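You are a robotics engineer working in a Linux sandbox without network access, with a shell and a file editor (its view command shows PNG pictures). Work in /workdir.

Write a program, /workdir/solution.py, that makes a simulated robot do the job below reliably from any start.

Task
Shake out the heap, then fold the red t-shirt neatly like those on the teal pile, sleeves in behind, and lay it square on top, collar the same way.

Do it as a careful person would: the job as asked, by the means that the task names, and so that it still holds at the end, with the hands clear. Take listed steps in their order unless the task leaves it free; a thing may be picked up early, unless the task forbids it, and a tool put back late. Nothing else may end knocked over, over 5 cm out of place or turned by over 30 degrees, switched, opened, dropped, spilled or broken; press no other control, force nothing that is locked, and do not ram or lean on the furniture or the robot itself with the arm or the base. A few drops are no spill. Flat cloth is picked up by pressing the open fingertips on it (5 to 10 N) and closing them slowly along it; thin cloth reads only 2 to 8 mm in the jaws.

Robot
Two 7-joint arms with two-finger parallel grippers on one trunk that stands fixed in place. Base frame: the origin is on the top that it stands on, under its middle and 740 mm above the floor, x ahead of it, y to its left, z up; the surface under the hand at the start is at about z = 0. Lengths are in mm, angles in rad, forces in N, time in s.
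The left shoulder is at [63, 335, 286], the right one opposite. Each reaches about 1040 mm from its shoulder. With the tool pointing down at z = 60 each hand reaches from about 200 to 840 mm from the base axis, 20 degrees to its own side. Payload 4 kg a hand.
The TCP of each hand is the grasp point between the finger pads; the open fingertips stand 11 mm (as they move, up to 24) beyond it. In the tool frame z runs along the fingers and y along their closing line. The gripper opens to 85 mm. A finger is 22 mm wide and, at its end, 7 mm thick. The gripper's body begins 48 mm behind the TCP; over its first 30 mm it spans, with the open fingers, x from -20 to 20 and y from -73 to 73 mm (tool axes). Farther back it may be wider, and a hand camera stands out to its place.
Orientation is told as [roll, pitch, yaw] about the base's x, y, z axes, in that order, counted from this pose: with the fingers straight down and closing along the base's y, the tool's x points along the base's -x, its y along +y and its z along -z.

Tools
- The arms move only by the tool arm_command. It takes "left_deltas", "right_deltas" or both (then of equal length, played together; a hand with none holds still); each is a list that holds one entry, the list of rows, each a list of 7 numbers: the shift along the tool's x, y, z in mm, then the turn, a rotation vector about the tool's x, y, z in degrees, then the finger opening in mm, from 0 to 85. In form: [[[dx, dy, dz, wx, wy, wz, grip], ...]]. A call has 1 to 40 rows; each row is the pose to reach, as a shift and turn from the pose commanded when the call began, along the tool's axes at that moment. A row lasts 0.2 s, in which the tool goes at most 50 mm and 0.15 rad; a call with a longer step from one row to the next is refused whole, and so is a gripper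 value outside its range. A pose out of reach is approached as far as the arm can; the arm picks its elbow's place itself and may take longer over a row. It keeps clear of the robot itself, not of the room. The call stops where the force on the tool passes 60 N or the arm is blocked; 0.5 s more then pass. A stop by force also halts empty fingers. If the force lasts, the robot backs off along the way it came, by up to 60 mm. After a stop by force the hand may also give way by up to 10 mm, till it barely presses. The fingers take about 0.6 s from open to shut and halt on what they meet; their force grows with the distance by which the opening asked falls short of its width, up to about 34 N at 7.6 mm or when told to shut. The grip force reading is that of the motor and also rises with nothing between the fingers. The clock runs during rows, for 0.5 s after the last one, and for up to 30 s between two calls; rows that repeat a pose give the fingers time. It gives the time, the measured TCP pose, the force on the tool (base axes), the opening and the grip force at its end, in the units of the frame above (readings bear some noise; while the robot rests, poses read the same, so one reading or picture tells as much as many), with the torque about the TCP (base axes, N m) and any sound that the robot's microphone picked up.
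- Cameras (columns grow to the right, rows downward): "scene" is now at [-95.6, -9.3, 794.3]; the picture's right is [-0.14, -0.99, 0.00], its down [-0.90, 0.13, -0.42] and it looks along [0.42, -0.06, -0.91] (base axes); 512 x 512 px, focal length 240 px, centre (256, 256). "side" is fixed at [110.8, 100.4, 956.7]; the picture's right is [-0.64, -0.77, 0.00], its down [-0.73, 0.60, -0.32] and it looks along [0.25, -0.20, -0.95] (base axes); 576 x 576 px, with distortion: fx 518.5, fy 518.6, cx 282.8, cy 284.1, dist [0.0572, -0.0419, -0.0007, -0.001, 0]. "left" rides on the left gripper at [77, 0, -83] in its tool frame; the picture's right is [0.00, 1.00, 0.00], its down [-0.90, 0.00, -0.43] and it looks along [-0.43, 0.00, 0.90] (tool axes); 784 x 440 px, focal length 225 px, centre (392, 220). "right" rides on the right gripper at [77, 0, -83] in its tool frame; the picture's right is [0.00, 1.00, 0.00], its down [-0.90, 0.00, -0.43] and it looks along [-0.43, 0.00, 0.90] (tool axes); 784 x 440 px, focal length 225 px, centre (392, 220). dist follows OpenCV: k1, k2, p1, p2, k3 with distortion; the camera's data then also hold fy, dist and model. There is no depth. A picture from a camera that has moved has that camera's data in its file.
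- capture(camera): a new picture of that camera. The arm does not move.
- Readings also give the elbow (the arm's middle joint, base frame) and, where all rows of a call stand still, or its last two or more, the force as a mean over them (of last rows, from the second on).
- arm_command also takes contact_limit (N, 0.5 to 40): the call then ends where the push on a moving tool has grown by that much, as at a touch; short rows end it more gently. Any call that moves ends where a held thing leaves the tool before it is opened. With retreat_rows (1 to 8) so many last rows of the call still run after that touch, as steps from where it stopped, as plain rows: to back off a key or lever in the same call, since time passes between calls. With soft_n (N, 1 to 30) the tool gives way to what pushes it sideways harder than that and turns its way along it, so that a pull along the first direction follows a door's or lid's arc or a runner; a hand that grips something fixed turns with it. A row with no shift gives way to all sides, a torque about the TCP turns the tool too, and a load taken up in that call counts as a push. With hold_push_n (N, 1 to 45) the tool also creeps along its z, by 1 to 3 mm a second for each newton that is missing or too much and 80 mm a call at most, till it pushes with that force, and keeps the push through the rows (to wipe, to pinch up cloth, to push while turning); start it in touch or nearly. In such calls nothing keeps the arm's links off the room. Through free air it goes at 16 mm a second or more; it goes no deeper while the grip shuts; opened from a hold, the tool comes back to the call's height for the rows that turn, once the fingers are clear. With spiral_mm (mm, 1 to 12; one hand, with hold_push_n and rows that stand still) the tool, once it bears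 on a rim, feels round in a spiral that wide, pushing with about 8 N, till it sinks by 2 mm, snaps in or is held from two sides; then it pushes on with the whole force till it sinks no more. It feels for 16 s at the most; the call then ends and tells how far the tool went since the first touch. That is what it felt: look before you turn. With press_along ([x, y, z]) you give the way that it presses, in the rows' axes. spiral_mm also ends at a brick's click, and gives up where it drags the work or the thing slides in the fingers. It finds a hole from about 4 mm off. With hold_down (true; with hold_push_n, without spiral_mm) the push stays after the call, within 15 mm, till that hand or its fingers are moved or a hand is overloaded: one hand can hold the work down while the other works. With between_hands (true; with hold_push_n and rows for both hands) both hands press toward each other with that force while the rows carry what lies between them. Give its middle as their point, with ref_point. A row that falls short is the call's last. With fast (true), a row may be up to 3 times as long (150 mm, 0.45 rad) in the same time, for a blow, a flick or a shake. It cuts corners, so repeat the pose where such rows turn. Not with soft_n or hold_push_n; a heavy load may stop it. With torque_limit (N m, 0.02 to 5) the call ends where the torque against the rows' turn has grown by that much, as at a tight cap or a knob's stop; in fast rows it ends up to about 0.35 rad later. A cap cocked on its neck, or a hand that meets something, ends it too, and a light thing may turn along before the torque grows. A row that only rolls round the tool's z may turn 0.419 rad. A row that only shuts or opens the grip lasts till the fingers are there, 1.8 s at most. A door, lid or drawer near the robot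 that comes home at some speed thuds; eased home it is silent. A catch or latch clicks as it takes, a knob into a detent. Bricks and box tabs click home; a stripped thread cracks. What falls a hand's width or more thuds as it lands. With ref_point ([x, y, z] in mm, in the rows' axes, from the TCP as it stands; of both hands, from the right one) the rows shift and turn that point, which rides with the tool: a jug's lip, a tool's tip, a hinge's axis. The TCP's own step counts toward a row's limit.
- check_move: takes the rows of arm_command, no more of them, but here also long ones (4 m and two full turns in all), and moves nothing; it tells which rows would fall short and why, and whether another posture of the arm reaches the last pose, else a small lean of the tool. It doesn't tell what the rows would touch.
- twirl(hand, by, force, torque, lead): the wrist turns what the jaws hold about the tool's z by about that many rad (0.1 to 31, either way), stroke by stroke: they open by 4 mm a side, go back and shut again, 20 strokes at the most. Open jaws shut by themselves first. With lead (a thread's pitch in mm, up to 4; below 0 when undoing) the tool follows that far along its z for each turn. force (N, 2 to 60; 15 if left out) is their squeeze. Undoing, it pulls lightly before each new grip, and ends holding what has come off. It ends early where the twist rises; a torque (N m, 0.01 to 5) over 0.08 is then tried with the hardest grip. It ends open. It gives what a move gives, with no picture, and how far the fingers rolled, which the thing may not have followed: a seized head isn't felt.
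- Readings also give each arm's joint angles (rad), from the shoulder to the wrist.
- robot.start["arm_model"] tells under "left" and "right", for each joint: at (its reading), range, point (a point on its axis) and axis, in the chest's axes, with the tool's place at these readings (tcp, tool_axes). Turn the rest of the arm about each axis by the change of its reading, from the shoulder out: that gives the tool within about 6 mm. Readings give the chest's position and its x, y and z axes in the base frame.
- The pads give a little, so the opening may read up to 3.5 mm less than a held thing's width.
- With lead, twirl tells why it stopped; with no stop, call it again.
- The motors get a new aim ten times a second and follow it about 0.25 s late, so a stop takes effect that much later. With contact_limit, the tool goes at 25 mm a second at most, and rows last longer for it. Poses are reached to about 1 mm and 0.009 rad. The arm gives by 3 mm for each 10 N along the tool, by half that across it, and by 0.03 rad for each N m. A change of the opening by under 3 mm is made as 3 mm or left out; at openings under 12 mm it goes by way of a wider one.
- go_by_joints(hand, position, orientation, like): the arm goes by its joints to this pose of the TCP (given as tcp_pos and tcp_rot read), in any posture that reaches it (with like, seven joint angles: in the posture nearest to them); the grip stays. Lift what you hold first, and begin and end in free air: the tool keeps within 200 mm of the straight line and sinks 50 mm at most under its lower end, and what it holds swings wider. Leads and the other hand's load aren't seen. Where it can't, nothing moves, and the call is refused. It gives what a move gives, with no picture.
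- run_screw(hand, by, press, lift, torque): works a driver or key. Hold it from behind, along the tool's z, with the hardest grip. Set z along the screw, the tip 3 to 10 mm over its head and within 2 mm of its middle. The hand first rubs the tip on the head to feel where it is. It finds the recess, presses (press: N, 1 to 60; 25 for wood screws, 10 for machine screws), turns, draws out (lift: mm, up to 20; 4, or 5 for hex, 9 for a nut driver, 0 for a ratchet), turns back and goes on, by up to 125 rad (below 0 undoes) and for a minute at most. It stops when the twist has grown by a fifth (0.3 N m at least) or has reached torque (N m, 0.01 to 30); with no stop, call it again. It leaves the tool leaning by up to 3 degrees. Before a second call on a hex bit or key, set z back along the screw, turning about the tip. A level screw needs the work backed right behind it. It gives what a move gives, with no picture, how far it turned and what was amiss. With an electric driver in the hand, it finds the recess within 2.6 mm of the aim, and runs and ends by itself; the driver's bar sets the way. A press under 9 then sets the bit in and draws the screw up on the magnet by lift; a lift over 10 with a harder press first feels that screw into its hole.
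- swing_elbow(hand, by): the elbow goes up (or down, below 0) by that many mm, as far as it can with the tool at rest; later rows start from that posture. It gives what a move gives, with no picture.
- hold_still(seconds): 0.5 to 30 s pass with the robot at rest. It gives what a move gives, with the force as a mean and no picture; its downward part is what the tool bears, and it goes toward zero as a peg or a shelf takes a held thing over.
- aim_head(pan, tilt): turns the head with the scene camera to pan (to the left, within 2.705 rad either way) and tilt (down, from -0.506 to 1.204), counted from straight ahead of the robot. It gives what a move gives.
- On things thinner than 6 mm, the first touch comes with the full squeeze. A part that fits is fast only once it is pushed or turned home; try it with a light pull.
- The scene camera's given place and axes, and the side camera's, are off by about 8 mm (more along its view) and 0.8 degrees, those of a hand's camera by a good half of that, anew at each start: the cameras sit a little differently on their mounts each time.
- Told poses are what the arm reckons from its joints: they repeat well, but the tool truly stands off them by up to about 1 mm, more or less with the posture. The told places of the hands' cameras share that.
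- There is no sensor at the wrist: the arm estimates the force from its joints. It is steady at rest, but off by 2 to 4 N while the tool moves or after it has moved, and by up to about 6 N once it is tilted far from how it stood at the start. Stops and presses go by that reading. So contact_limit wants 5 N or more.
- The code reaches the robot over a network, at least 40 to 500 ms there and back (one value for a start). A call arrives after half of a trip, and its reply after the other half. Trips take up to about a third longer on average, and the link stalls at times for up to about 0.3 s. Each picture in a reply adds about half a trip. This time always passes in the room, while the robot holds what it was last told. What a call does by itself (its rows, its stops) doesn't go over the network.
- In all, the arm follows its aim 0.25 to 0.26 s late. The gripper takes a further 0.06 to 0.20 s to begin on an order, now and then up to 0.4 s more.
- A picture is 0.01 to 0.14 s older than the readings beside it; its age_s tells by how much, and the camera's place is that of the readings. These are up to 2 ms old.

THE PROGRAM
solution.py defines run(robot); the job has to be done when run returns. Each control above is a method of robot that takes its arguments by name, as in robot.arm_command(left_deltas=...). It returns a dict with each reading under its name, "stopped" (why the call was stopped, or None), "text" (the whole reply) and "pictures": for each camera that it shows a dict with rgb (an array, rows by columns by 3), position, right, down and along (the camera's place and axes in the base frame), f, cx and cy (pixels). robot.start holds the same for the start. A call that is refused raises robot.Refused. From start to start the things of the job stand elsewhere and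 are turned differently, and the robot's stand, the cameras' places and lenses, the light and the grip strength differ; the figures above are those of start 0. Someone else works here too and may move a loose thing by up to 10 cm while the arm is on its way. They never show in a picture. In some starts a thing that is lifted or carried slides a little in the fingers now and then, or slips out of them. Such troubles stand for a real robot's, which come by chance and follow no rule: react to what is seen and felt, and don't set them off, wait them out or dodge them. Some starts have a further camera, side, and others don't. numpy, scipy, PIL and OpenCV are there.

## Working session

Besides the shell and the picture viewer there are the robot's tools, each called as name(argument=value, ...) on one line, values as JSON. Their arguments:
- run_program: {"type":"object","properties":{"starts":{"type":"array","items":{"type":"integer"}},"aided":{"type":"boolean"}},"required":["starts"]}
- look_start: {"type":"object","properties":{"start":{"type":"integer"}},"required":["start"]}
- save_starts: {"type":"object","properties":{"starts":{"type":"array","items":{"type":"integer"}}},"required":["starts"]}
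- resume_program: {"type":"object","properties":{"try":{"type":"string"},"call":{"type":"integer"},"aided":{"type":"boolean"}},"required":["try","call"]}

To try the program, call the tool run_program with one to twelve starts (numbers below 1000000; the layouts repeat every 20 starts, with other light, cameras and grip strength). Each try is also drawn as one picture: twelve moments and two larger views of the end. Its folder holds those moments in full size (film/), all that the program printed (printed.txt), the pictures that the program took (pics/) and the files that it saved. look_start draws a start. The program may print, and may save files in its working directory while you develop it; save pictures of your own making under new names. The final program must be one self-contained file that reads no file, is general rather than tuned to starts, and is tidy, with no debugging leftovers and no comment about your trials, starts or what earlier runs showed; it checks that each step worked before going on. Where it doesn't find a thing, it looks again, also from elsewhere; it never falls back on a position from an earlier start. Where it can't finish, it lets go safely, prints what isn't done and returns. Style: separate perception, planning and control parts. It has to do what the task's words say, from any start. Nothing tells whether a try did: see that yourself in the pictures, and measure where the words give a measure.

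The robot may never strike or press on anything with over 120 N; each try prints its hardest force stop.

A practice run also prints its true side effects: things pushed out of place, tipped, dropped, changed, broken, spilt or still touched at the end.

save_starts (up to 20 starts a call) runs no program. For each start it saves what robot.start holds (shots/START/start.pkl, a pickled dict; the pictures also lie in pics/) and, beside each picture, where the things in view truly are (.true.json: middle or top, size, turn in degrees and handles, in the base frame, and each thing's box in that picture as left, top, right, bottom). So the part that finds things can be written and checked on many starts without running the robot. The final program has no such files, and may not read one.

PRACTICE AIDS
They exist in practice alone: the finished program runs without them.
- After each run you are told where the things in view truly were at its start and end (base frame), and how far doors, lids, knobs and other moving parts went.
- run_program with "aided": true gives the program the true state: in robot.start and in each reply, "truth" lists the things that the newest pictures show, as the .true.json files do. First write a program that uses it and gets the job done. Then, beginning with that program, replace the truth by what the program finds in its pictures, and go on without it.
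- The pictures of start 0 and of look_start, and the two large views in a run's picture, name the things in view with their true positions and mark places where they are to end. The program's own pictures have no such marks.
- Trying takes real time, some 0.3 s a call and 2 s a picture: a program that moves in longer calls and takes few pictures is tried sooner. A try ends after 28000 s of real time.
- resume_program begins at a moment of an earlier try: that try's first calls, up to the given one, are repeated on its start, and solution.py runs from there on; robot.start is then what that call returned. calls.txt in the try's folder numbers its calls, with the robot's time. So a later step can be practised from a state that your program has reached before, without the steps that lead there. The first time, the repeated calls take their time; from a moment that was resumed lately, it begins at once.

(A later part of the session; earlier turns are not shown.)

```bash
cd /workdir/dev/v4 && wc -l *.py && cat a_geometry.py b_perception.py
```

```text
    86 a_geometry.py
   267 b_perception.py
     6 build.py
  1205 built.py
   261 c_arms.py
   298 d_gestures.py
    83 dbg.py
     3 debug.py
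   141 e_control.py
    19 ends.py
    10 exps.py
   152 f_task.py
    71 mock.py
    16 off.py
    32 opts.py
    39 opts_resume.py
    10 peek.py
     8 t8.py
    15 t_brute.py
    11 t_cross.py
     9 t_lean.py
    12 t_pile.py
     5 t_slide.py
  2759 total
"""Shakes out a red t-shirt, folds it and lays it on the pile of teal ones.

The shirt is drawn out, shaken and spread face up. One side is folded behind while it is turned over, then the
other side, then the collar half over the hem half. The bundle is slid onto the pile by one long edge. Every step
is checked in a picture; a step that failed is repeated, and a fold that is not neat is shaken out again.

Lengths are in mm and angles in rad, in the robot's base frame.
A frame (x, y, angle) has its origin at the collar and points toward the hem; a point in it is (across, along).
A stance (x, y, z, yaw, lean x, lean y) places the fingertips; the jaws close at right angles to the yaw.
"""
import itertools
from collections import namedtuple

import cv2
import numpy as np
from scipy.ndimage import gaussian_filter1d, map_coordinates
from scipy.spatial.transform import Rotation

PI = np.pi
SHIRT_LENGTH, SHIRT_WIDTH, SHIRT_AREA = 435., 315., 147e3
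FOLDED_WIDTH, FOLDED_LENGTH, PILE_HEIGHT = 184., 218., 42.
SIDES = np.array([1., -1.])


class Trouble(Exception):
    """A step did not go as planned."""


# ======================================================================================================================
# Geometry
# ======================================================================================================================

def wrap(angle):
    return (angle + PI) % (2 * PI) - PI


def heading(angle):
    return np.stack([np.cos(angle), np.sin(angle)], -1)


def azimuth(vector):
    return np.arctan2(vector[..., 1], vector[..., 0])


def norm(vector):
    return np.linalg.norm(vector, axis=-1)


def unit(vector):
    return vector / np.maximum(norm(vector), 1e-9)[..., None]


def across(vector):
    return np.stack([-vector[..., 1], vector[..., 0]], -1)


def place(frame, points):
    frame, points = np.asarray(frame, float), np.asarray(points, float)
    along = heading(frame[..., 2])
    return frame[..., :2] + points[..., :1] * across(along) + points[..., 1:] * along


def local(frame, points):
    offset, along = np.asarray(points, float) - frame[:2], heading(frame[2])
    return np.stack([offset @ across(along), offset @ along], -1)


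def shifted(frame, point, turn=0.):
    return np.r_[place(frame, point), frame[2] + turn]


def even_steps(line, step):
    covered = np.r_[0, np.cumsum(norm(np.diff(line, axis=0)))]
    marks = np.arange(0, covered[-1], step)
    return np.stack([np.interp(marks, covered, column) for column in line.T], 1)


class Box(namedtuple('Box', 'frame size')):
    """A rectangle with its frame at its middle."""

    def distance(self, points):
        """How far the points lie outside it; negative within."""
        beyond = np.abs(local(self.frame, points)) - self.size / 2
        return norm(np.maximum(beyond, 0)) + np.minimum(beyond.max(-1), 0)


# ======================================================================================================================
# Perception
# ======================================================================================================================

CELL, FAR, LEFT = 2., 900., 760.
GRID = np.stack(np.meshgrid(np.arange(FAR, -60, -CELL), np.arange(LEFT, -LEFT, -CELL), indexing='ij'), -1)
BEFORE_ROBOT = norm(GRID - [330, 0]) < 300
NECKLINE = np.array([(90, 26), (63, 14), (53, 0), (30, 10), (0, 14), (-30, 10), (-53, 0), (-63, 14), (-90, 26)], float)
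EMBLEM_AREA = 3500.


def project(picture, points):
    offset = points - np.asarray(picture['position'])
    scale = picture['f'] / np.maximum(offset @ np.asarray(picture['along']), 1e-3)
    return np.stack([offset @ np.asarray(picture['right']) * scale + picture['cx'],
                     offset @ np.asarray(picture['down']) * scale + picture['cy']], -1)


def sample(image, points):
    return map_coordinates(image, [(FAR - points[..., 0]) / CELL, (LEFT - points[..., 1]) / CELL], order=1, mode='nearest')


def disc(radius):
    size = 2 * int(round(radius / CELL)) + 1
    return cv2.getStructuringElement(cv2.MORPH_ELLIPSE, (size, size))


class View:
    """A picture laid out on a level plane, its cells sorted by their colour against that of the table."""

    def __init__(self, picture, height, table=None):
        pixels = project(picture, np.dstack([GRID, np.full(GRID.shape[:2], height)])).astype(np.float32) - .5
        rows, columns = picture['rgb'].shape[:2]
        seen = (pixels > 1).all(-1) & (pixels < [columns - 2, rows - 2]).all(-1)
        rgb = cv2.remap(picture['rgb'], np.clip(pixels, -9, 9999), None, cv2.INTER_CUBIC)
        rgb = cv2.GaussianBlur(rgb.astype(np.float32), (0, 0), .7) + 4
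        beyond = np.zeros(seen.shape) if table is None else table.distance(GRID)
        pale = rgb[seen & (BEFORE_ROBOT if table is None else beyond < -20) & (rgb.max(-1) < 1.45 * rgb.min(-1))]
        if len(pale) < 500:
            raise Trouble('the table is not in the picture')
        red, green, blue = (rgb / np.median(pale[pale.sum(1) >= np.median(pale.sum(1))], 0)).transpose(2, 0, 1)
        near = seen & (beyond < 30)
        self.yellow = near & (green > 1.6 * blue) & (red > 1.7 * blue) & (green > .6)
        self.red = near & (red > 1.55 * green) & (red > 1.5 * blue) & (green < 1.3 * blue)
        self.teal = near & (green > 1.35 * red) & (blue > 1.35 * red)
        tint = np.maximum(np.abs(np.log(red / green)), np.abs(np.log(blue / green)))
        self.bare = seen & (tint < .1) & (green > .55)
        self.floor = seen & (tint > .16) & ~(self.red | self.yellow | self.teal)
        self.hidden = ~seen | near & (tint < .2) & (green < .25)

    def shirt(self):
        return find_shape(self.red | self.yellow, self)

    def pile(self):
        return find_shape(self.teal, self)


class Shape:
    """A patch of cloth as it is seen from above."""

    def __init__(self, contour, view):
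        self.mask = cv2.drawContours(np.zeros(GRID.shape[:2], np.uint8), [contour], 0, 1, -1)
        self.points = GRID[self.mask > 0]
        self.area, self.centre = len(self.points) * CELL ** 2, self.points.mean(0)
        line = gaussian_filter1d(GRID[contour[:, 0, 1], contour[:, 0, 0]], 1., axis=0, mode='wrap')
        if (across(line) * np.roll(line, -1, 0)).sum() < 0:
            line = line[::-1]
        self.outline = even_steps(np.vstack([line, line[:1]]), CELL)
        self.cut_off = (view.hidden & (cv2.dilate(self.mask, disc(8)) > self.mask)).sum() > 25
        emblem = GRID[view.yellow & (self.mask > 0)]
        self.emblem_share = len(emblem) * CELL ** 2 / EMBLEM_AREA
        self.emblem = emblem.mean(0) if self.emblem_share > .05 else None

    def ends(self):
        rim = self.outline[::3]
        return rim[list(np.unravel_index(norm(rim[:, None] - rim).argmax(), (len(rim),) * 2))]

    def step_inside(self, tip, inset):
        """A point just inside the outline, and the direction from the outline to it."""
        inward = unit(self.points[norm(self.points - tip) < 40].mean(0) - tip)
        return tip + inward * inset, azimuth(inward)

    def corners(self):
        """The outline's corners, sharp and outlying ones first."""
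        kernel = disc(40).astype(np.float32)
        share = sample(cv2.filter2D(self.mask.astype(np.float32), -1, kernel / kernel.sum()), self.outline)
        reach = norm(self.outline - self.centre)
        found = []
        for tip in self.outline[np.argsort(2 * share - reach / reach.max())]:
            if all(norm(tip - other) > 50 for other in found):
                found.append(tip)
        return np.array(found[:7])

    def squared(self, angle):
        """The direction of its straight edges that lies nearest to an angle."""
        edges = azimuth(np.roll(self.outline, 15, 0) - self.outline)
        angle += np.angle(np.exp(4j * (edges - angle)).sum()) / 4
        for spread in (.3, .2, .2):
            offsets = wrap(4 * (edges - angle)) / 4
            angle += np.average(offsets, weights=(np.abs(offsets) < spread) + 1e-9)
        return angle

    def match(self, line):
        """Lays a line, given in a frame, on the stretch of outline that fits it best: (misfit, frame)."""
        model = even_steps(gaussian_filter1d(even_steps(line, CELL), 1.5, axis=0, mode='nearest'), CELL) @ [1j, 1]
        outline = self.outline @ [1, 1j]
        stretches = outline[(np.arange(len(outline))[:, None] + np.arange(len(model))) % len(outline)]
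        middles, centred = stretches.mean(1), model - model.mean()
        turns = np.exp(1j * np.angle(stretches @ np.conj(centred)))
        misfits = np.sqrt((np.abs(stretches - middles[:, None] - turns[:, None] * centred) ** 2).mean(1))
        best = misfits.argmin()
        origin = middles[best] - turns[best] * model.mean()
        return misfits[best], np.array([origin.real, origin.imag, np.angle(turns[best])])

    def collar(self, tolerance=3.6):
        """The frame of the neckline, if the outline shows one."""
        fits = []
        for wider in np.arange(-8., 10., 2.):
            line = NECKLINE + np.clip(NECKLINE / 53, -1, 1) * [wider, 0]
            misfit, frame = self.match(line)
            fits.append((misfit + .04 * abs(wider), frame))
        misfit, frame = min(fits, key=lambda fit: fit[0])
        return frame if misfit < tolerance else None

    def hem(self, tolerance=9.):
        """A frame at the middle of the hem that points toward the collar, if the outline shows the hem and its corners."""
        fits = [self.match(np.array([(half, 130), (half, 0), (-half, 0), (-half, 130)])) for half in np.arange(135., 170., 3.)]
        misfit, frame = min(fits, key=lambda fit: fit[0])
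        return frame if misfit < tolerance else None


def find_shape(mask, view):
    mask = cv2.morphologyEx(cv2.morphologyEx(mask.astype(np.uint8), cv2.MORPH_CLOSE, disc(2)), cv2.MORPH_OPEN, disc(2))
    contour = max(cv2.findContours(mask, cv2.RETR_EXTERNAL, cv2.CHAIN_APPROX_NONE)[0], key=cv2.contourArea, default=None)
    return Shape(contour, view) if contour is not None and cv2.contourArea(contour) * CELL ** 2 > 6000 else None


class Sheet:
    """An outline with a frame, for measuring its edges."""

    def __init__(self, outline, frame):
        self.frame, self.angle, self.rim = np.array(frame, float), frame[2], local(frame, outline)
        self.length = np.median([self.bottom(a) for a in (-50, -25, 0, 25, 50)])
        self.centre = place(frame, (0, self.length / 2))

    def crossings(self, axis, level):
        off = np.abs(self.rim[:, axis] - level)
        return self.rim[off < off.min() + 2, 1 - axis]

    def top(self, a):
        return self.crossings(0, a).min()

    def bottom(self, a):
        return self.crossings(0, a).max()

    def edge(self, side, first, last):
        """How far one side's edge lies from the middle line, between two levels; levels below 0 count from the bottom."""
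        levels = np.linspace(first % self.length, last % self.length, 21)
        return np.array([(side * self.crossings(1, level)).max() for level in levels])

    def side(self, side, first, last):
        return np.median(self.edge(side, first, last))

    def width(self, first, last):
        return self.side(1, first, last) + self.side(-1, first, last)

    def middle(self, first, last):
        return (self.side(1, first, last) - self.side(-1, first, last)) / 2

    def wider_side(self):
        return np.sign(self.rim[:, 0].max() + self.rim[:, 0].min())

    def overhang(self):
        """The most by which anything sticks out beyond its straight sides and its bottom."""
        sides = [(side * self.rim[:, 0]).max() - self.side(side, 40, -20) for side in SIDES]
        return max(*sides, self.rim[:, 1].max() - self.length)

    def box(self):
        return Box(np.r_[self.centre, self.angle], np.array([self.width(40, -20), self.length]))


def oblong(shape, angle):
    """A shape with straight edges, its frame at the middle of the end from which the angle points away."""
    frame = np.r_[shape.centre, shape.squared(angle)]
    frame = shifted(frame, (0, local(frame, shape.outline)[:, 1].min() - 1))
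    return Sheet(shape.outline, shifted(frame, (Sheet(shape.outline, frame).middle(-130, -20), 0)))


def find_table(scene, *close_views):
    """The rectangle that holds the most table top and the least floor; close views count for more."""
    weights = sum((1 if view is scene else 2) * (view.bare - 2. * view.floor)[::3, ::3] for view in (scene, *close_views))
    points, weights = GRID[::3, ::3][weights != 0], np.clip(weights[weights != 0], -2, 1)
    edges, best = np.arange(-1200., 1201., 6.), (-np.inf, None)
    for angle in np.radians(np.arange(0, 90)):
        frame = np.array([300., 0, angle])
        spots, limits = local(frame, points), np.array([(-200., 200.)] * 2)
        for axis in (0, 1, 0, 1):
            low, high = limits[1 - axis]
            within = (spots[:, 1 - axis] > low) & (spots[:, 1 - axis] < high)
            total = np.r_[0, np.cumsum(np.histogram(spots[within, axis], edges, weights=weights[within])[0] - .5)]
            first, last = total[:200].argmin(), 200 + total[200:].argmax()
            limits[axis] = edges[[first, last]]
        if total[last] - total[first] > best[0]:
            best = total[last] - total[first], Box(shifted(frame, limits.mean(1)), np.ptp(limits, axis=1))
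    return best[1]


def as_pile(shape):
    """The box of the top shirt on the pile, pointing away from its collar."""
    collar = shape.collar(4.5)
    if collar is None:
        return None
    box = oblong(shape, collar[2]).box()
    return box if np.abs(box.size - [FOLDED_WIDTH, FOLDED_LENGTH]).max() < 30 else None


def as_flat(shape, angle=None):
    """The shirt spread out face up, if that is how it lies."""
    collar = shape.collar()
    if collar is None or shape.emblem_share < .6 or shape.area < .82 * SHIRT_AREA:
        return None
    sheet = Sheet(shape.outline, collar)
    for _ in range(3):
        sheet = Sheet(shape.outline, sheet.frame + [0, 0, sheet.middle(-80, -25) / (sheet.length - 50)])
    checks = (abs(sheet.length - SHIRT_LENGTH) < 23, abs(sheet.width(-80, -25) - SHIRT_WIDTH) < 18,
              max(abs(sheet.bottom(a) - sheet.length) for a in (-125, -100, 100, 125)) < 20,
              abs(shape.squared(sheet.angle) - sheet.angle) < .08, abs(local(sheet.frame, shape.emblem)[0]) < 16)
    return sheet if all(checks) else None


def as_half(shape, angle):
    """The shirt face down with one side folded in, if that is how it lies."""
    sheet = oblong(shape, angle)
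    checks = (shape.emblem is None, abs(sheet.length - SHIRT_LENGTH) < 32,
              abs(sheet.width(-130, -20) - (SHIRT_WIDTH + FOLDED_WIDTH) / 2) < 20,
              np.ptp(sheet.edge(-sheet.wider_side(), 55, -35)) < 15)
    return sheet if all(checks) else None


def as_strip(shape, angle):
    """The shirt face down with both sides folded in, if that is how it lies."""
    sheet = oblong(shape, angle)
    widths = np.array([sheet.width(*levels) for levels in ((45, 120), (150, -130), (-100, -20))])
    checks = (shape.emblem is None, abs(sheet.length - SHIRT_LENGTH) < 32, sheet.overhang() < 14,
              np.abs(widths - FOLDED_WIDTH).max() < 22)
    return sheet if all(checks) else None


def as_bundle(shape, angle):
    """The neatly folded shirt with its collar on top, if that is how it lies."""
    sheet = oblong(shape, angle)
    if shape.emblem_share < .6:
        return None
    aside, along = local(sheet.frame, shape.emblem)
    checks = (abs(aside) < 20, along > sheet.length / 2, sheet.overhang() < 13,
              abs(sheet.width(40, -20) - FOLDED_WIDTH) < 20, -12 < sheet.length - FOLDED_LENGTH < 24)
    return sheet if all(checks) else None


def misalignment(bundle, pile, view):
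    """The most by which an edge of the bundle stands off the same edge of the pile, as seen before and as seen now."""
    box, corners = bundle.box(), np.array(list(itertools.product((-.5, .5), repeat=2)))
    offsets = local(pile.frame, place(box.frame, corners * box.size)) - corners * (pile.size + 6)
    showing = np.sort(box.distance(GRID[view.teal]))[:-30]
    return max(np.abs(offsets).max(), showing.max(initial=0))
```

```bash
cd /workdir/dev/v4 && cat c_arms.py
```

```text
# ======================================================================================================================
# Planning: the arms
# ======================================================================================================================

HANDS = ('left', 'right')
SHOULDER = {'left': np.array([62., 332., 286.]), 'right': np.array([62., -332., 286.])}
UPPER_ARM, FOREARM, HAND_LENGTH, TIP, HOVER = 421., 314., 309.5, 24., 120.
CAMERA = np.array([77., 0, -83.])
PARK = {'left': np.array([470., 470., 210., .3, 0, 0]), 'right': np.array([470., -470., 210., -.3, 0, 0])}
HAND_BALLS = np.array([(0, 0, -250, 45), (0, 0, -190, 45), (0, 0, -130, 42), (0, 0, -10, 20), (0, 35, -75, 30),
                       (0, -35, -75, 30), (77, 0, -90, 25), (55, 0, -175, 40)], float)
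HAND_CORNERS = np.array([(x, side * y, z) for x in (-20, 20) for side in SIDES for y, z in ((25, 24), (45, -10), (73, -48))])
RADII = np.r_[[50.] * 9, [45.] * 5, HAND_BALLS[:, 3]]
SWIVELS = np.array([-1.3, -.9, -.6, -.3, 0, .3, .6, 1])
LEANS = np.array(list(itertools.product((-.6, -.45, -.3, -.2, -.1, 0, .1, .2, .3, .45, .6, .8, 1), (-.35, -.2, -.1, 0, .1, .2, .35))))
LEAN_CHANGE = 12 * ((LEANS[:, None] - LEANS) ** 2).sum(-1)

Motion = namedtuple('Motion', 'paths postures marks cost')


def stance(point, z, yaw, lean=(0, 0)):
    return np.array([point[0], point[1], z, yaw, lean[0], lean[1]], float)


def tool_pose(stances):
    flat = np.asarray(stances, float).reshape(-1, 6)
    zero = np.zeros(len(flat))
    turn = Rotation.from_rotvec(np.c_[flat[:, 5], -flat[:, 4], zero]) * Rotation.from_rotvec(np.c_[zero, zero, flat[:, 3]])
    axes = (turn.as_matrix() * [1, -1, -1]).reshape(np.shape(stances)[:-1] + (3, 3))
    return np.asarray(stances)[..., :3] - TIP * axes[..., 2], axes


def outward(hand, stances):
    return azimuth(stances[..., :2] - SHOULDER[hand][:2])


def cover(hand, elbow, wrist, tcp, axes):
    """Spheres that cover an arm, and their distance from the robot's post and from the arm's own base."""
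    shoulder, elbow, wrist = SHOULDER[hand], elbow[..., None, :], wrist[..., None, :]
    balls = np.concatenate([shoulder * [[1, 1, .3], [1, 1, .65]] + 0 * elbow,
                            shoulder + (elbow - shoulder) * np.linspace(0, 1, 7)[:, None],
                            elbow + (wrist - elbow) * np.linspace(.2, 1, 5)[:, None],
                            tcp[..., None, :] + HAND_BALLS[:, :3] @ np.swapaxes(axes, -1, -2)], -2).astype(np.float32)
    post = (norm(balls[..., :2] - [15, 0]) - RADII - 45).min(-1)
    return balls, np.minimum(post, gap(balls[..., -6:, :], balls[..., :4, :], RADII[-6:], RADII[:4]))


def arm_balls(hand, stances):
    """The spheres of an arm with its elbow straight up, and its margin to its limits in mm."""
    tcp, axes = tool_pose(stances)
    shoulder = SHOULDER[hand]
    wrist = tcp - HAND_LENGTH * axes[..., 2]
    offset = wrist - shoulder
    span = norm(offset)
    held = np.clip(span, 120, UPPER_ARM + FOREARM - 1)
    rise = (np.arctan2(offset[..., 2], norm(offset[..., :2]))
            + np.arccos((UPPER_ARM ** 2 + held ** 2 - FOREARM ** 2) / (2 * UPPER_ARM * held)))[..., None]
    elbow = shoulder + UPPER_ARM * np.concatenate([unit(offset[..., :2]) * np.cos(rise), np.sin(rise)], -1)
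    bend = np.arccos(np.clip((unit(wrist - elbow) * axes[..., 2]).sum(-1), -1, 1))
    ahead = (offset[..., :2] * unit(tcp[..., :2] - shoulder[:2])).sum(-1)
    roll = np.abs(stances[..., 3] - outward(hand, wrist))
    balls, room = cover(hand, elbow, wrist, tcp, axes)
    floor = (balls[..., -4:, 2] - RADII[-4:]).min(-1) - np.minimum(stances[..., 2], PILE_HEIGHT) + 10
    return balls, np.minimum.reduce([span - 245, 732 - span, (2.03 - bend) * 250, ahead - 100, room, floor, (3. - roll) * 100])


def gap(first, second, first_radii=RADII, second_radii=RADII):
    squares = (first ** 2).sum(-1)[..., :, None] + (second ** 2).sum(-1)[..., None, :] - 2 * first @ np.swapaxes(second, -1, -2)
    return (np.sqrt(np.abs(squares)) - (first_radii[:, None] + second_radii).astype(np.float32)).min((-1, -2))


class Chain:
    """One arm's seven joints; its methods take stacks of postures."""

    def __init__(self, hand, start):
        model, chest = start['arm_model'][hand], np.array(start['chest position'])
        self.hand, self.zero, self.limits = hand, np.array(model['at']), np.array(model['range']).T
        self.points, self.spins = np.array(model['point']) + chest, unit(np.array(model['axis']))
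        self.tcp, self.axes = model['tcp'] + chest, np.transpose(model['tool_axes'])

    def forward(self, angles):
        shape = angles.shape[:-1]
        joints = Rotation.from_rotvec((self.spins * (angles - self.zero)[..., None]).reshape(-1, 3)).as_matrix()
        turn, shift, places, ways = np.broadcast_to(np.eye(3), shape + (3, 3)), 0, [], []
        for point, spin, joint in zip(self.points, self.spins, np.moveaxis(joints.reshape(shape + (7, 3, 3)), -3, 0)):
            places.append(turn @ point + shift)
            ways.append(turn @ spin)
            turn = turn @ joint
            shift = places[-1] - turn @ point
        return turn @ self.tcp + shift, turn @ self.axes, np.stack(places, -2), np.stack(ways, -2)

    def step(self, angles, tcp, axes, free=1.):
        """The least joint motion toward a tool pose, which is how the arm itself follows its rows."""
        reached, turned, places, ways = self.forward(angles)
        error = np.c_[(tcp - reached) / 500, Rotation.from_matrix(axes @ np.swapaxes(turned, 1, 2)).as_rotvec()]
        columns = np.concatenate([np.cross(ways, reached[:, None] - places) / 500, ways], 2) * np.reshape(free, (-1, 1))
        change = (columns @ np.linalg.solve(np.swapaxes(columns, 1, 2) @ columns + 1e-5 * np.eye(6), error[..., None]))[..., 0]
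        return angles + change * np.minimum(1, .35 / (np.abs(change).max(1, keepdims=True) + 1e-9))

    def postures(self, goal, swivels=SWIVELS):
        """Elbow-up postures that reach a stance, one for each angle of the third joint."""
        tcp, axes = tool_pose(goal)
        angles = np.tile([outward(self.hand, goal) * self.spins[0, 2], .6, 0, 1.4, 0, 1.1, 0], (len(swivels), 1))
        home = self.forward(angles[0])[1]
        roll = goal[3] - outward(self.hand, goal) - wrap(azimuth(home[:, 0]) - outward(self.hand, goal))
        angles[:, 6] = roll * self.spins[6] @ self.axes[:, 2] * -1
        for share in np.clip(np.arange(-5, 13) / 8, 0, 1):
            angles[:, 2] = share * np.asarray(swivels)
            angles = self.step(angles, tcp, axes, np.arange(7) != 2)
        return angles

    def track(self, angles, path):
        trace = []
        for tcp, axes in zip(*tool_pose(path)):
            angles = self.step(self.step(angles, tcp, axes), tcp, axes)
            trace.append(angles)
        return np.stack(trace, 1)

    def body(self, angles):
        tcp, axes, places, _ = self.forward(angles)
        balls, room = cover(self.hand, places[..., 3, :], places[..., 5, :], tcp, axes)
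        slack = np.minimum(angles - self.limits[0], self.limits[1] - angles).min(-1)
        return balls, np.minimum(room, 250 * slack), tcp


class LeanChoice:
    """The ways in which one hand may lean off a path, with the cheapest smooth choice among them."""

    def __init__(self, hand, path, firmness, pinching):
        radial = heading(outward(hand, path))[:, None]
        self.options = np.repeat(path[:, None], len(LEANS), 1)
        self.options[..., 4:] += radial * LEANS[:, :1] + across(radial) * LEANS[:, 1:]
        self.balls, self.margins = arm_balls(hand, self.options)
        self.effort = firmness[:, None] * (LEANS ** 2).sum(1)
        if pinching:
            sideways = np.abs((self.options[0, :, 4:] - path[0, 4:]) @ across(heading(path[0, 3])))
            self.effort[0] += 400 * sideways ** 2
            self.margins[0] = np.minimum(self.margins[0], 200 * np.minimum(.36 - sideways, .7 - norm(self.options[0, :, 4:])))

    def choose(self, obstacle=None):
        margins = self.margins if obstacle is None else np.minimum(self.margins, gap(self.balls, obstacle[:, None]))
        costs = self.effort + (np.maximum(40 - margins, 0) / 12) ** 2 + np.maximum(12 - margins, 0)
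        total, steps = costs[0], []
        for cost in costs[1:]:
            through = total + LEAN_CHANGE
            steps.append(through.argmin(1))
            total = through.min(1) + cost
        picks = [total.argmin()]
        for step in steps[::-1]:
            picks.append(step[picks[-1]])
        chosen = (np.arange(len(costs)), picks[::-1])
        self.path, self.body = self.options[chosen], self.balls[chosen]
        self.cost, self.margin = total.min(), margins[chosen].min()
        return self


def lean_to_reach(hand, stances):
    return LeanChoice(hand, stances, np.ones(len(stances)), False).choose().path


def densify(paths, step=45., with_marks=False):
    counts = 1
    for path in paths.values():
        change = np.diff(path, axis=0)
        length = np.maximum(norm(np.diff(tool_pose(path)[0], axis=0)), norm(change[:, :3]))
        counts = np.maximum(counts, np.ceil(np.maximum(length, norm(change[:, 3:]) * 335) / step).astype(int))
    times = np.concatenate([[0]] + [leg + np.arange(1, n + 1) / n for leg, n in enumerate(counts)])
    rows = {hand: np.stack([np.interp(times, np.arange(len(path)), column) for column in path.T], 1)
            for hand, path in paths.items()}
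    return (rows, np.r_[0, np.cumsum(counts)]) if with_marks else rows


def choose_postures(chains, paths, approach_room):
    """The first postures that leave the arms most room along their paths, and that room in mm."""
    paths = densify({hand: paths.get(hand, PARK[hand] + 0 * next(iter(paths.values()))) for hand in HANDS}, 60)
    firsts, bodies, margins = [], [], []
    for hand, path in paths.items():
        trace = chains[hand].track(chains[hand].postures(path[0], SWIVELS if np.ptp(path, axis=0).any() else [0.]), path)
        balls, room, tcp = chains[hand].body(trace)
        firsts.append(trace[:, 0])
        bodies.append(balls)
        margins.append(np.where(norm(tcp - tool_pose(path)[0]) < 3, room, -50).min(1))
    between = gap(bodies[0][:, None], bodies[1])
    between = np.minimum(between.min(-1), between[..., 0] - approach_room)
    room = np.minimum(np.minimum(margins[0][:, None], margins[1]), between)
    score = np.minimum(room, 45) + .2 * np.minimum(between, 70) - 2 * (firsts[0][:, 2:3] ** 2 + firsts[1][:, 2] ** 2)
    pair = np.unravel_index(score.argmax(), score.shape)
    return {hand: first[pick] for hand, first, pick in zip(HANDS, firsts, pair)}, room[pair]


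def assign_hands(chains, tracks, approach_room):
    """Gives each track a hand, a way round, a lean and an elbow; the paths begin and end at hovering height."""
    rows, marks = densify(dict(enumerate(np.array(tracks, float))), 100, True)
    firmness = np.where(rows[0][:, 2] < 90, 8., 3.)
    choices = {}
    for hand, (index, path) in itertools.product(HANDS, rows.items()):
        roll = path[:, 3] - outward(hand, path)
        middle = np.floor((roll.max() + roll.min()) / 2 / PI)
        choices[hand, index] = [LeanChoice(hand, path - [0, 0, 0, PI * flips, 0, 0], firmness, True).choose()
                                for flips in (middle, middle + 1) if np.abs(roll - PI * flips).max() < 3.1]
    teams = [(sum(arm.cost for arm in team), order, team)
             for order in itertools.permutations(HANDS, len(rows))
             for team in itertools.product(*(choices[hand, index] for index, hand in enumerate(order)))]
    best = Motion(None, None, None, np.inf)
    for bound, order, team in sorted(teams, key=lambda item: item[0]):
        if bound >= best.cost:
            break
        for arm in team:
            arm.choose()
        if len(team) == 2 and gap(team[0].body, team[1].body).min() < 40:
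            for turn in (0, 1, 0, 1):
                team[turn].choose(team[1 - turn].body)
        cost = sum(arm.cost + .05 * np.abs(arm.path[:, 3] - outward(hand, arm.path)).max() for hand, arm in zip(order, team))
        if cost < min(best.cost, 400):
            paths = {hand: np.vstack([hover(arm.path[0]), arm.path, hover(arm.path[-1])]) for hand, arm in zip(order, team)}
            postures, margin = choose_postures(chains, paths, approach_room)
            cost += (max(30 - margin, 0) / 4) ** 2
            if margin > -5 and cost < best.cost:
                best = Motion(paths, postures, marks + 1, cost)
    return best


def hover(spot):
    return np.r_[spot[:2], max(spot[2] + 60, HOVER), spot[3:]]


def plan_travel(chains, now, goals):
    """The order in which the arms go from their postures to the goals, by way of their parking places if need be."""
    left, right = (('left', 'goal'),), (('right', 'goal'),)
    park_left, park_right = (('left', 'park'),), (('right', 'park'),)
    places = {hand: {'goal': goals[hand], 'park': (PARK[hand], chains[hand].postures(PARK[hand], [0.])[0])} for hand in HANDS}
    options = []
    for stages in (left + right, right + left, park_right + left + right, park_left + right + left,
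                   park_left + park_right + left + right, park_right + park_left + right + left):
        at, moves, margin = dict(now), [], 30.
        for hand, name in stages:
            goal, angles = places[hand][name]
            if np.abs(angles - at[hand]).max() > .05:
                other = HANDS[hand == 'left']
                gaps = gap(chains[hand].body(np.linspace(at[hand], angles, 16))[0], chains[other].body(at[other])[0])
                if gaps.min() < min(gaps[0], gaps[-1]) - 3:
                    margin = min(margin, gaps.min())
                moves.append((hand, goal, angles))
                at[hand] = angles
        options.append((margin - 3 * len(moves), moves))
    return [moves for _, moves in sorted(options, key=lambda option: -option[0])]


def viewpoint(centre, height):
    """The hand and the stance that best put a hand's camera at a height above a point."""
    options = {}
    for hand in HANDS:
        yaw = outward(hand, centre)
        goal = stance(centre, 0, yaw, .2 * heading(yaw))
        tcp, axes = tool_pose(goal)
        goal[:3] += np.r_[centre, height] - tcp - axes @ CAMERA
        options[hand] = LeanChoice(hand, goal[None], np.full(1, 5.), False).choose()
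    hand = min(HANDS, key=lambda name: options[name].cost + norm(centre - SHOULDER[name][:2]) / 1e3)
    return hand, options[hand].path[0]
```

```bash
cd /workdir/dev/v4 && cat d_gestures.py
```

```text
# ======================================================================================================================
# Planning: the gestures
# ======================================================================================================================

SPOTS = np.array(list(itertools.product(np.arange(200., 660., 20.), np.arange(-400., 420., 20.), np.radians(np.arange(0, 360, 15)))))
ROBOT_FEET, WORKPLACE = np.array([(35., 0.), (60., 330.), (60., -330.)]), np.array([420., 0.])
SLIDE_PROFILE = np.array([(0, 56), (25, 70), (70, 102), (130, 127), (190, 112), (250, 85), (330, 70)], float)
FOLD_LOSS, TRAIL = 8., 105.

Gesture = namedtuple('Gesture', 'name tracks centre angle opening thickness shake_at step cost', defaults=(35., 7., None, 45., 0.))
Plan = namedtuple('Plan', 'gesture motion cost')


def carry(grips, goals, turn, trail, hang, yaws, lead, drag, end_lean):
    """Tracks that lift cloth till it hangs free and lay it down again, so that it trails from the goals."""
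    start, end = grips.mean(0), goals.mean(0)
    lifted, above = start + lead * hang / 2, end + trail * (hang + drag)
    steps = [(start, 0, 0, 0), (start + (lifted - start) * .3, .4 * hang, 0, 0), (lifted, .9 * hang, .15, 0),
             ((lifted + above) / 2, hang + 20, .6, 0), (above, hang + 20, 1, 0),
             (end + trail * (.85 * hang + .7 * drag), .82 * hang, 1, 0),
             (end + trail * (.5 * hang + .4 * drag), .4 * hang + 5, 1, .4),
             (end + trail * .18 * hang, .06 * hang + 14, 1, 1), (end, 14, 1, 1)]
    firsts, lasts = local(np.r_[start, 0], grips), local(np.r_[end, turn], goals)
    return np.array([[stance(place((*middle, turn * share), first + (last - first) * share), z, yaw + turn * share,
                             trail * end_lean * lean) for middle, z, share, lean in steps]
                     for first, last, yaw in zip(firsts, lasts, yaws)])


def turn_over(grips, goals, yaws, end_heights, rise, end_lean):
    """Tracks that turn a part of the cloth over like a page."""
    return np.array([[stance(grip + way * (1 - np.cos(phase)) / 2, (rise * norm(way) / 2 + 8) * np.sin(phase) + z * phase / PI,
                             yaw, -unit(way) * end_lean * phase / PI) for phase in np.linspace(0, PI, 9)]
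                     for grip, way, yaw, z in zip(grips, goals - grips, yaws, end_heights)])


def slide_route(start, end, run_up):
    """The frames that a bundle's leading edge passes as it swings into line with the pile and runs up to it, and a
    cost for the ways in which that strains the bundle."""
    first, gate = shifted(start, (0, -TRAIL)), shifted(end, (0, -TRAIL - run_up), start[2] + wrap(end[2] - start[2]) - end[2])
    tails = np.linspace(first, gate, 5)
    aside, ahead = np.array([local((here + there) / 2, there[:2]) * 2 for here, there in zip(tails, tails[1:])]).T
    cost = (np.abs(aside).sum() / 60) ** 2 + (np.maximum(-ahead, 0).sum() / 12) ** 2 + 4 * (gate[2] - first[2]) ** 2
    straight = [shifted(gate, (0, run_up - rest)) for rest in SLIDE_PROFILE[::-1, 0] if rest < run_up]
    return np.array([shifted(tail, (0, TRAIL)) for tail in (*tails, *straight)]), cost


def strain(hand, points):
    """A rough cost of pinching at points with a hand."""
    reach, other = norm(points - SHOULDER[hand][:2]), norm(points - SHOULDER[hand][:2] * [1, -1])
    excess = np.maximum([(290 - reach) / 20, (reach - 680) / 25, (200 - norm(points)) / 15, (200 - other) / 15], 0)
    return ((reach - 470) / 180) ** 2 + (excess ** 2).sum(0)


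def pair_strain(*pairs):
    """A rough cost of taking two pinches through several pairs of points."""
    def cost(left, right):
        return strain('left', left) + strain('right', right) + (np.maximum(right[..., 1] - left[..., 1] - 40, 0) / 40) ** 2
    return np.minimum(*(sum(cost(pair[..., first, :], pair[..., 1 - first, :]) for pair in pairs) for first in (0, 1)))


def rectangle(half_width, first, last):
    return np.array([(half_width, first), (half_width, last), (-half_width, last), (-half_width, first)], float)


def model_sheet(frame, corners):
    return Sheet(place(frame, even_steps(np.vstack([corners, corners[:1]]), CELL)), frame)


class Planner:
    """Chooses where to pinch the shirt and where to lay it. After a miss it pinches farther in and leaves more room."""

    def __init__(self, chains, table, pile):
        self.chains, self.table, self.pile = chains, table, pile
        self.misses = 0

    def room(self, points):
        feet = norm(points[..., None, :] - ROBOT_FEET).min(-1) - 70
        return np.minimum.reduce([-self.table.distance(points), self.pile.distance(points), feet])

    def crowding(self, points, margin=25.):
        return ((np.maximum(margin - self.room(points), 0) / 4) ** 2).mean(-1)

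    def brushing(self, tracks):
        """A cost for the cloth that hangs between carrying hands sweeping over the pile."""
        below = np.linspace(tracks[0, 2:6, :2], tracks[-1, 2:6, :2], 3)
        return ((np.maximum(50 - self.pile.distance(below), 0) / 25) ** 2).sum()

    def clearance(self, paths):
        """How near the hands come to the pile."""
        tcp, axes = tool_pose(np.vstack(list(densify(paths).values())))
        corners = tcp[:, None] + HAND_CORNERS @ np.swapaxes(axes, 1, 2)
        return np.maximum(self.pile.distance(corners[..., :2]), corners[..., 2] - PILE_HEIGHT).min()

    def ground(self, points):
        return np.where(self.pile.distance(points) < 0, PILE_HEIGHT, 0.)

    def spots(self, footprint, grips, goals, later_pairs, count):
        """The best frames for laying cloth with a footprint, unlike one another, each with a rough cost."""
        frames = SPOTS[self.room(SPOTS[:, :2]) > 40]
        middle = (footprint.min(0) + footprint.max(0)) / 2
        frames[:, :2] = place(frames, -middle)
        rim = even_steps(np.vstack([footprint, footprint[:1]]), 50)
        costs = self.crowding(place(frames[:, None], np.vstack([rim, (rim[::3] + middle) / 2])))
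        costs += pair_strain(place(frames[:, None], goals), *grips)
        costs += sum(pair_strain(place(frames[:, None], pair)) for pair in later_pairs)
        costs += ((np.maximum(90 - self.pile.distance(place(frames[:, None], goals)), 0) / 12) ** 2).sum(1)
        centres, found = place(frames, middle), []
        costs += (norm(centres - WORKPLACE) / 110) ** 2
        for _ in range(count):
            best = costs.argmin()
            found.append((costs[best], frames[best]))
            costs[(norm(centres - centres[best]) < 110) & (np.abs(wrap(frames[:, 2] - frames[best, 2])) < .5)] = np.inf
        return found

    def plan(self, gesture):
        tracks = gesture.tracks.copy()
        grips = tracks[:, 0, :2]
        if (self.table.distance(grips) > -12).any() or (np.abs(self.pile.distance(grips)) < 28).any():
            return Plan(gesture, None, np.inf)
        tracks[:, 0, 2] = self.ground(grips)
        withdrawn = tracks[:, -1:].copy()
        withdrawn[..., :3] -= 40 * tool_pose(withdrawn)[1][..., 2]
        motion = assign_hands(self.chains, np.concatenate([tracks, withdrawn], 1), 20 + 15 * self.misses)
        if motion.paths and gesture.name != 'stack' and not self.ground(grips).any():
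            clearance = self.clearance(motion.paths)
            motion = motion._replace(cost=motion.cost + (max(25 - clearance, 0) / 3) ** 2 if clearance > 4 else np.inf)
        return Plan(gesture, motion, motion.cost + gesture.cost)

    def cheapest(self, gestures, sequel=lambda gesture: ()):
        """The plan for the gesture that costs least together with the steps that are to follow it, or None."""
        best, least = None, np.inf
        for gesture in sorted(gestures, key=lambda option: option.cost):
            if gesture.cost + 3 >= least:
                break
            plan = self.plan(gesture)
            total = plan.cost
            for options in sequel(gesture):
                if total < least:
                    later = self.cheapest(options)
                    total += min(later.cost, 500) if later else 500
            if total < least:
                best, least = plan, total
        return best

    def drawings(self, grip, yaw):
        """Lifting the shirt by one point, shaking it and laying it down at its full length."""
        line = np.array([(0, -250), (0, 250)], float)
        for cost, frame in self.spots(rectangle(60, -260, 270), (), line, (), 6):
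            top = place(frame, (0, -200))
            track = [stance(grip, 0, yaw), stance(grip + (top - grip) * .25, 200, yaw)]
            track += [stance(place(frame, (0, along)), z, yaw) for along, z in ((-200, 510), (-160, 450), (30, 190), (200, 45), (260, 14))]
            yield Gesture('draw', np.array([track]), frame[:2], frame[2], shake_at=2, cost=cost)

    def layings(self, name, grips, angle, yaws, hang, faces=(1,), spread=185., lead=.6):
        """Lifting the shirt by two points, shaking it and laying it down, with the other face up where a face is -1."""
        half = norm(grips[0] - grips[1]) / 2 + 2
        footprint = np.array([(max(half + 20, spread), -30), (spread, hang), (-spread, hang), (-max(half + 20, spread), -30)])
        later = np.array([[(130, hang - 30), (-130, hang - 30)], [(0, 20), (0, hang - 20)]])
        for face in faces:
            goals = np.array([(face * half, 0), (-face * half, 0)])
            for cost, frame in self.spots(footprint, (grips,), goals, later, 8 // len(faces)):
                turn = wrap(frame[2] + PI * (face < 0) - angle)
                tracks = carry(grips, place(frame, goals), turn, heading(frame[2]), hang, yaws, heading(angle) * lead, 10, .5)
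                yield Gesture(name, tracks, place(frame, (0, hang / 2)), frame[2], shake_at=4, cost=cost + self.brushing(tracks))

    def by_ends(self, shape, inset):
        grips, yaws = map(np.array, zip(*(shape.step_inside(tip, inset) for tip in shape.ends())))
        return self.layings('stretch', grips, azimuth(grips[0] - grips[1]) - PI / 2, yaws, 290, (1, -1), 120, 0)

    def by_corners(self, shape, inset):
        """By the corner that lies farthest from the line between its ends, and by the end that is its neighbour."""
        ends, corners = shape.ends(), shape.corners()
        apex = corners[(np.abs((corners - ends[0]) @ across(ends[1] - ends[0])) * (self.pile.distance(corners) > 30)).argmax()]
        grips = np.array([shape.step_inside(tip, inset)[0] for tip in (apex, ends[np.abs(norm(ends - apex) - 330).argmin()])])
        if across(grips[1] - grips[0]) @ (shape.centre - grips[0]) < 0:
            grips = grips[::-1]
        angle = azimuth(across(grips[1] - grips[0]))
        return self.layings('corners', grips, angle, [angle + PI / 2] * 2, 440)

    def by_shoulders(self, shape, collar, inset):
        sheet = Sheet(shape.outline, collar)
        grips = np.array([(a, sheet.top(a) + inset - 2) for a in SIDES * 128])
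        if grips[:, 1].max() > 110 or min(sheet.rim[:, 0].max(), -sheet.rim[:, 0].min()) < 140:
            return []
        return self.layings('spread', place(collar, grips), collar[2], collar[2] - SIDES * .35, 440 - grips[:, 1].mean())

    def by_hem(self, shape, hem, inset):
        sheet = Sheet(shape.outline, hem)
        grips = place(hem, [(a, sheet.top(a) + inset - 2) for a in (side * (sheet.side(side, 20, 70) - 24) for side in SIDES)])
        name, face = ('turn', -1) if shape.emblem is None else ('hem', 1)
        return self.layings(name, grips, hem[2], [hem[2] + PI / 2] * 2, 425, (face,))

    def opening_moves(self, shape, history, inset):
        """The kinds of gesture that may open the shirt further, the most promising first."""
        names = [None, None] + [gesture.name for gesture in history]
        share, collar, hem = shape.area / SHIRT_AREA, shape.collar(), shape.hem()
        if names[-1] == 'draw' and norm(np.subtract(*shape.ends())) > 340:
            yield self.by_ends(shape, inset)
        if share > .45 and 'draw' in names[-7:]:
            if hem is not None and (names[-1] == 'spread' or (share > .8 and shape.emblem is None)):
                yield self.by_hem(shape, hem, inset)
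            if collar is not None and names[-2:] != ['spread'] * 2:
                yield self.by_shoulders(shape, collar, inset)
            if hem is not None and names[-1] not in ('hem', 'turn'):
                yield self.by_hem(shape, hem, inset)
            if names[-3:].count('corners') < 2:
                yield self.by_corners(shape, inset)
        tips = shape.corners()
        if names[-1] == 'draw':
            tips = tips[np.argsort(-norm(tips - history[-1].tracks[0, -1, :2]))]
        elif collar is not None:
            yield self.drawings(place(collar, (0, 14 + inset)), collar[2] + PI / 2)
        for tip in (*tips, shape.points[np.abs(self.pile.distance(shape.points)).argmax()]):
            yield self.drawings(*shape.step_inside(tip, inset + 4))

    def open_further(self, shape, history):
        fallback = None
        for gestures in self.opening_moves(shape, history, 16 + 6 * self.misses):
            plan = self.cheapest(gestures)
            if plan and plan.motion.cost < (25 if plan.gesture.name == 'draw' else 150):
                return plan
            fallback = min(filter(None, (fallback, plan)), key=lambda option: option.cost, default=None)
        return fallback

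    def fold_first_side(self, sheet):
        """Lifts the shirt along one side's fold and lays it down on its face, so that this side falls on its back."""
        half, length, gestures, sequels = FOLDED_WIDTH / 2, sheet.length, [], {}
        for side in SIDES:
            a = side * (half + FOLD_LOSS)
            points = np.array([(a, sheet.top(a) + 22), (a, sheet.bottom(a) - 20)])
            grips, goals = place(sheet.frame, points), points * [-1, 1] + [(0, -2), (0, 2)]
            footprint = np.array([(-half, 0), (-half, length), (158, length), (158, 195), (205, 190), (240, 110), (140, 35)]) * [side, 1]
            later = np.array([[(225, 125), (143, length - 20)], [(70, 35), (-70, 35)], [(70, length - 25), (-70, length - 25)]]) * [side, 1]
            for cost, frame in self.spots(footprint, (grips,), goals, later, 10):
                tracks = carry(grips, place(frame, goals), wrap(frame[2] - sheet.angle), side * across(heading(frame[2])), 345,
                               [sheet.angle] * 2, -side * across(heading(sheet.angle)) * .1, 30, .6)
                cost += self.brushing(tracks)
                gestures.append(Gesture('first side', tracks, place(frame, (side * 60, length / 2)), frame[2], cost=cost))
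                sequels[id(gestures[-1])] = (frame, footprint)
        return self.cheapest(gestures, lambda gesture: self.later_steps(*sequels[id(gesture)]))

    def later_steps(self, frame, footprint):
        strip = model_sheet(frame, rectangle(FOLDED_WIDTH / 2, 0, SHIRT_LENGTH - 10))
        yield self.slides(model_sheet(shifted(frame, (0, SHIRT_LENGTH), PI), rectangle(FOLDED_WIDTH / 2, 0, FOLDED_LENGTH)))
        yield self.second_side_folds(model_sheet(frame, footprint))
        yield self.cross_folds(strip)

    def second_side_folds(self, sheet):
        """Turns the sleeve and the hem's corner of the other side over onto the back."""
        side, angle = sheet.wider_side(), sheet.angle
        sleeve = sheet.rim[(sheet.rim[:, 1] > 60) & (sheet.rim[:, 1] < 215)] * [side, 1]
        upper = sleeve[(sleeve @ [1, -.3]).argmax()]
        cuff = sleeve[sleeve[:, 0] > upper[0] - 65]
        along = unit(cuff[(cuff @ [1, 1.2]).argmax()] - upper + [0, 1])
        corner = sheet.side(side, -70, -20) - 14
        grips = np.array([upper + along * 24 + across(along) * 10, (corner, sheet.bottom(side * (corner - 11)) - 18)])
        folds = FOLDED_WIDTH + FOLD_LOSS - np.array([sheet.side(-side, 100, 160), sheet.side(-side, -80, -25)])
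        goals = np.c_[2 * folds - grips[:, 0] + [22, 8], grips[:, 1]]
        tracks = turn_over(place(sheet.frame, grips * [side, 1]), place(sheet.frame, goals * [side, 1]),
                           [angle + side * .5, angle], [20, 12], .75, .6)
        return [Gesture('second side', tracks, sheet.centre, angle, opening=28.)]

    def cross_folds(self, sheet):
        """Turns the collar half over onto the hem half."""
        offsets = SIDES * (sheet.width(45, 80) / 2 - 21)
        grips = np.array([(a, sheet.top(a) + 19 + 4 * self.misses) for a in offsets + sheet.middle(45, 80)])
        goals = np.c_[grips[:, 0] - sheet.middle(45, 110) + sheet.middle(-90, -25), 2 * FOLDED_LENGTH - 12 - grips[:, 1]]
        tracks = turn_over(place(sheet.frame, grips), place(sheet.frame, goals), [sheet.angle + PI / 2] * 2, [28, 28], .8, .5)
        tracks[:, 0, 4:] = .1 * heading(sheet.angle)
        return [Gesture('cross fold', tracks, place(sheet.frame, (0, sheet.length * .76)), sheet.angle + PI, 40., 8., step=32.)]

    def slides(self, sheet):
        """Draws the bundle by one long edge over the table and up onto the pile. The pinch near the collar lies far
        enough down to take the hem underneath with it."""
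        levels = np.clip(2 * sheet.length - 370, 64, 92), sheet.length - 28
        for side, run_up in itertools.product(SIDES, (190, 260, 330)):
            points = np.array([(side * (sheet.edge(side, level - 12, level + 12).max() - 19), level) for level in levels])
            middle = points.mean(0)
            start = shifted(sheet.frame, middle, side * PI / 2)
            frames, cost = slide_route(start, shifted(self.pile.frame, middle - [side * 11, sheet.length / 2], side * PI / 2), run_up)
            remaining = np.r_[0, np.cumsum(norm(np.diff(frames[::-1, :2], axis=0)))][::-1]
            heights = np.r_[0, 42, np.interp(remaining[1:], *SLIDE_PROFILE.T)]
            tracks = np.array([[stance(place(frame, grip), z, frame[2] - side * PI / 2, heading(frame[2]) * (-.1 if z > 50 else -.22))
                                for frame, z in zip([start, *frames], heights)]
                               for grip in local(start, place(sheet.frame, points))])
            cost += self.crowding(place(frames[1:5, None], rectangle(sheet.length / 2, -150, -20)).reshape(-1, 2), 5)
            yield Gesture('stack', tracks, self.pile.frame[:2], self.pile.frame[2], 56., 16., step=20., cost=cost)

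    def fold_second_side(self, sheet):
        return self.cheapest(self.second_side_folds(sheet))

    def fold_across(self, sheet):
        return self.cheapest(self.cross_folds(sheet))

    def stack(self, sheet):
        return self.cheapest(self.slides(sheet))
```

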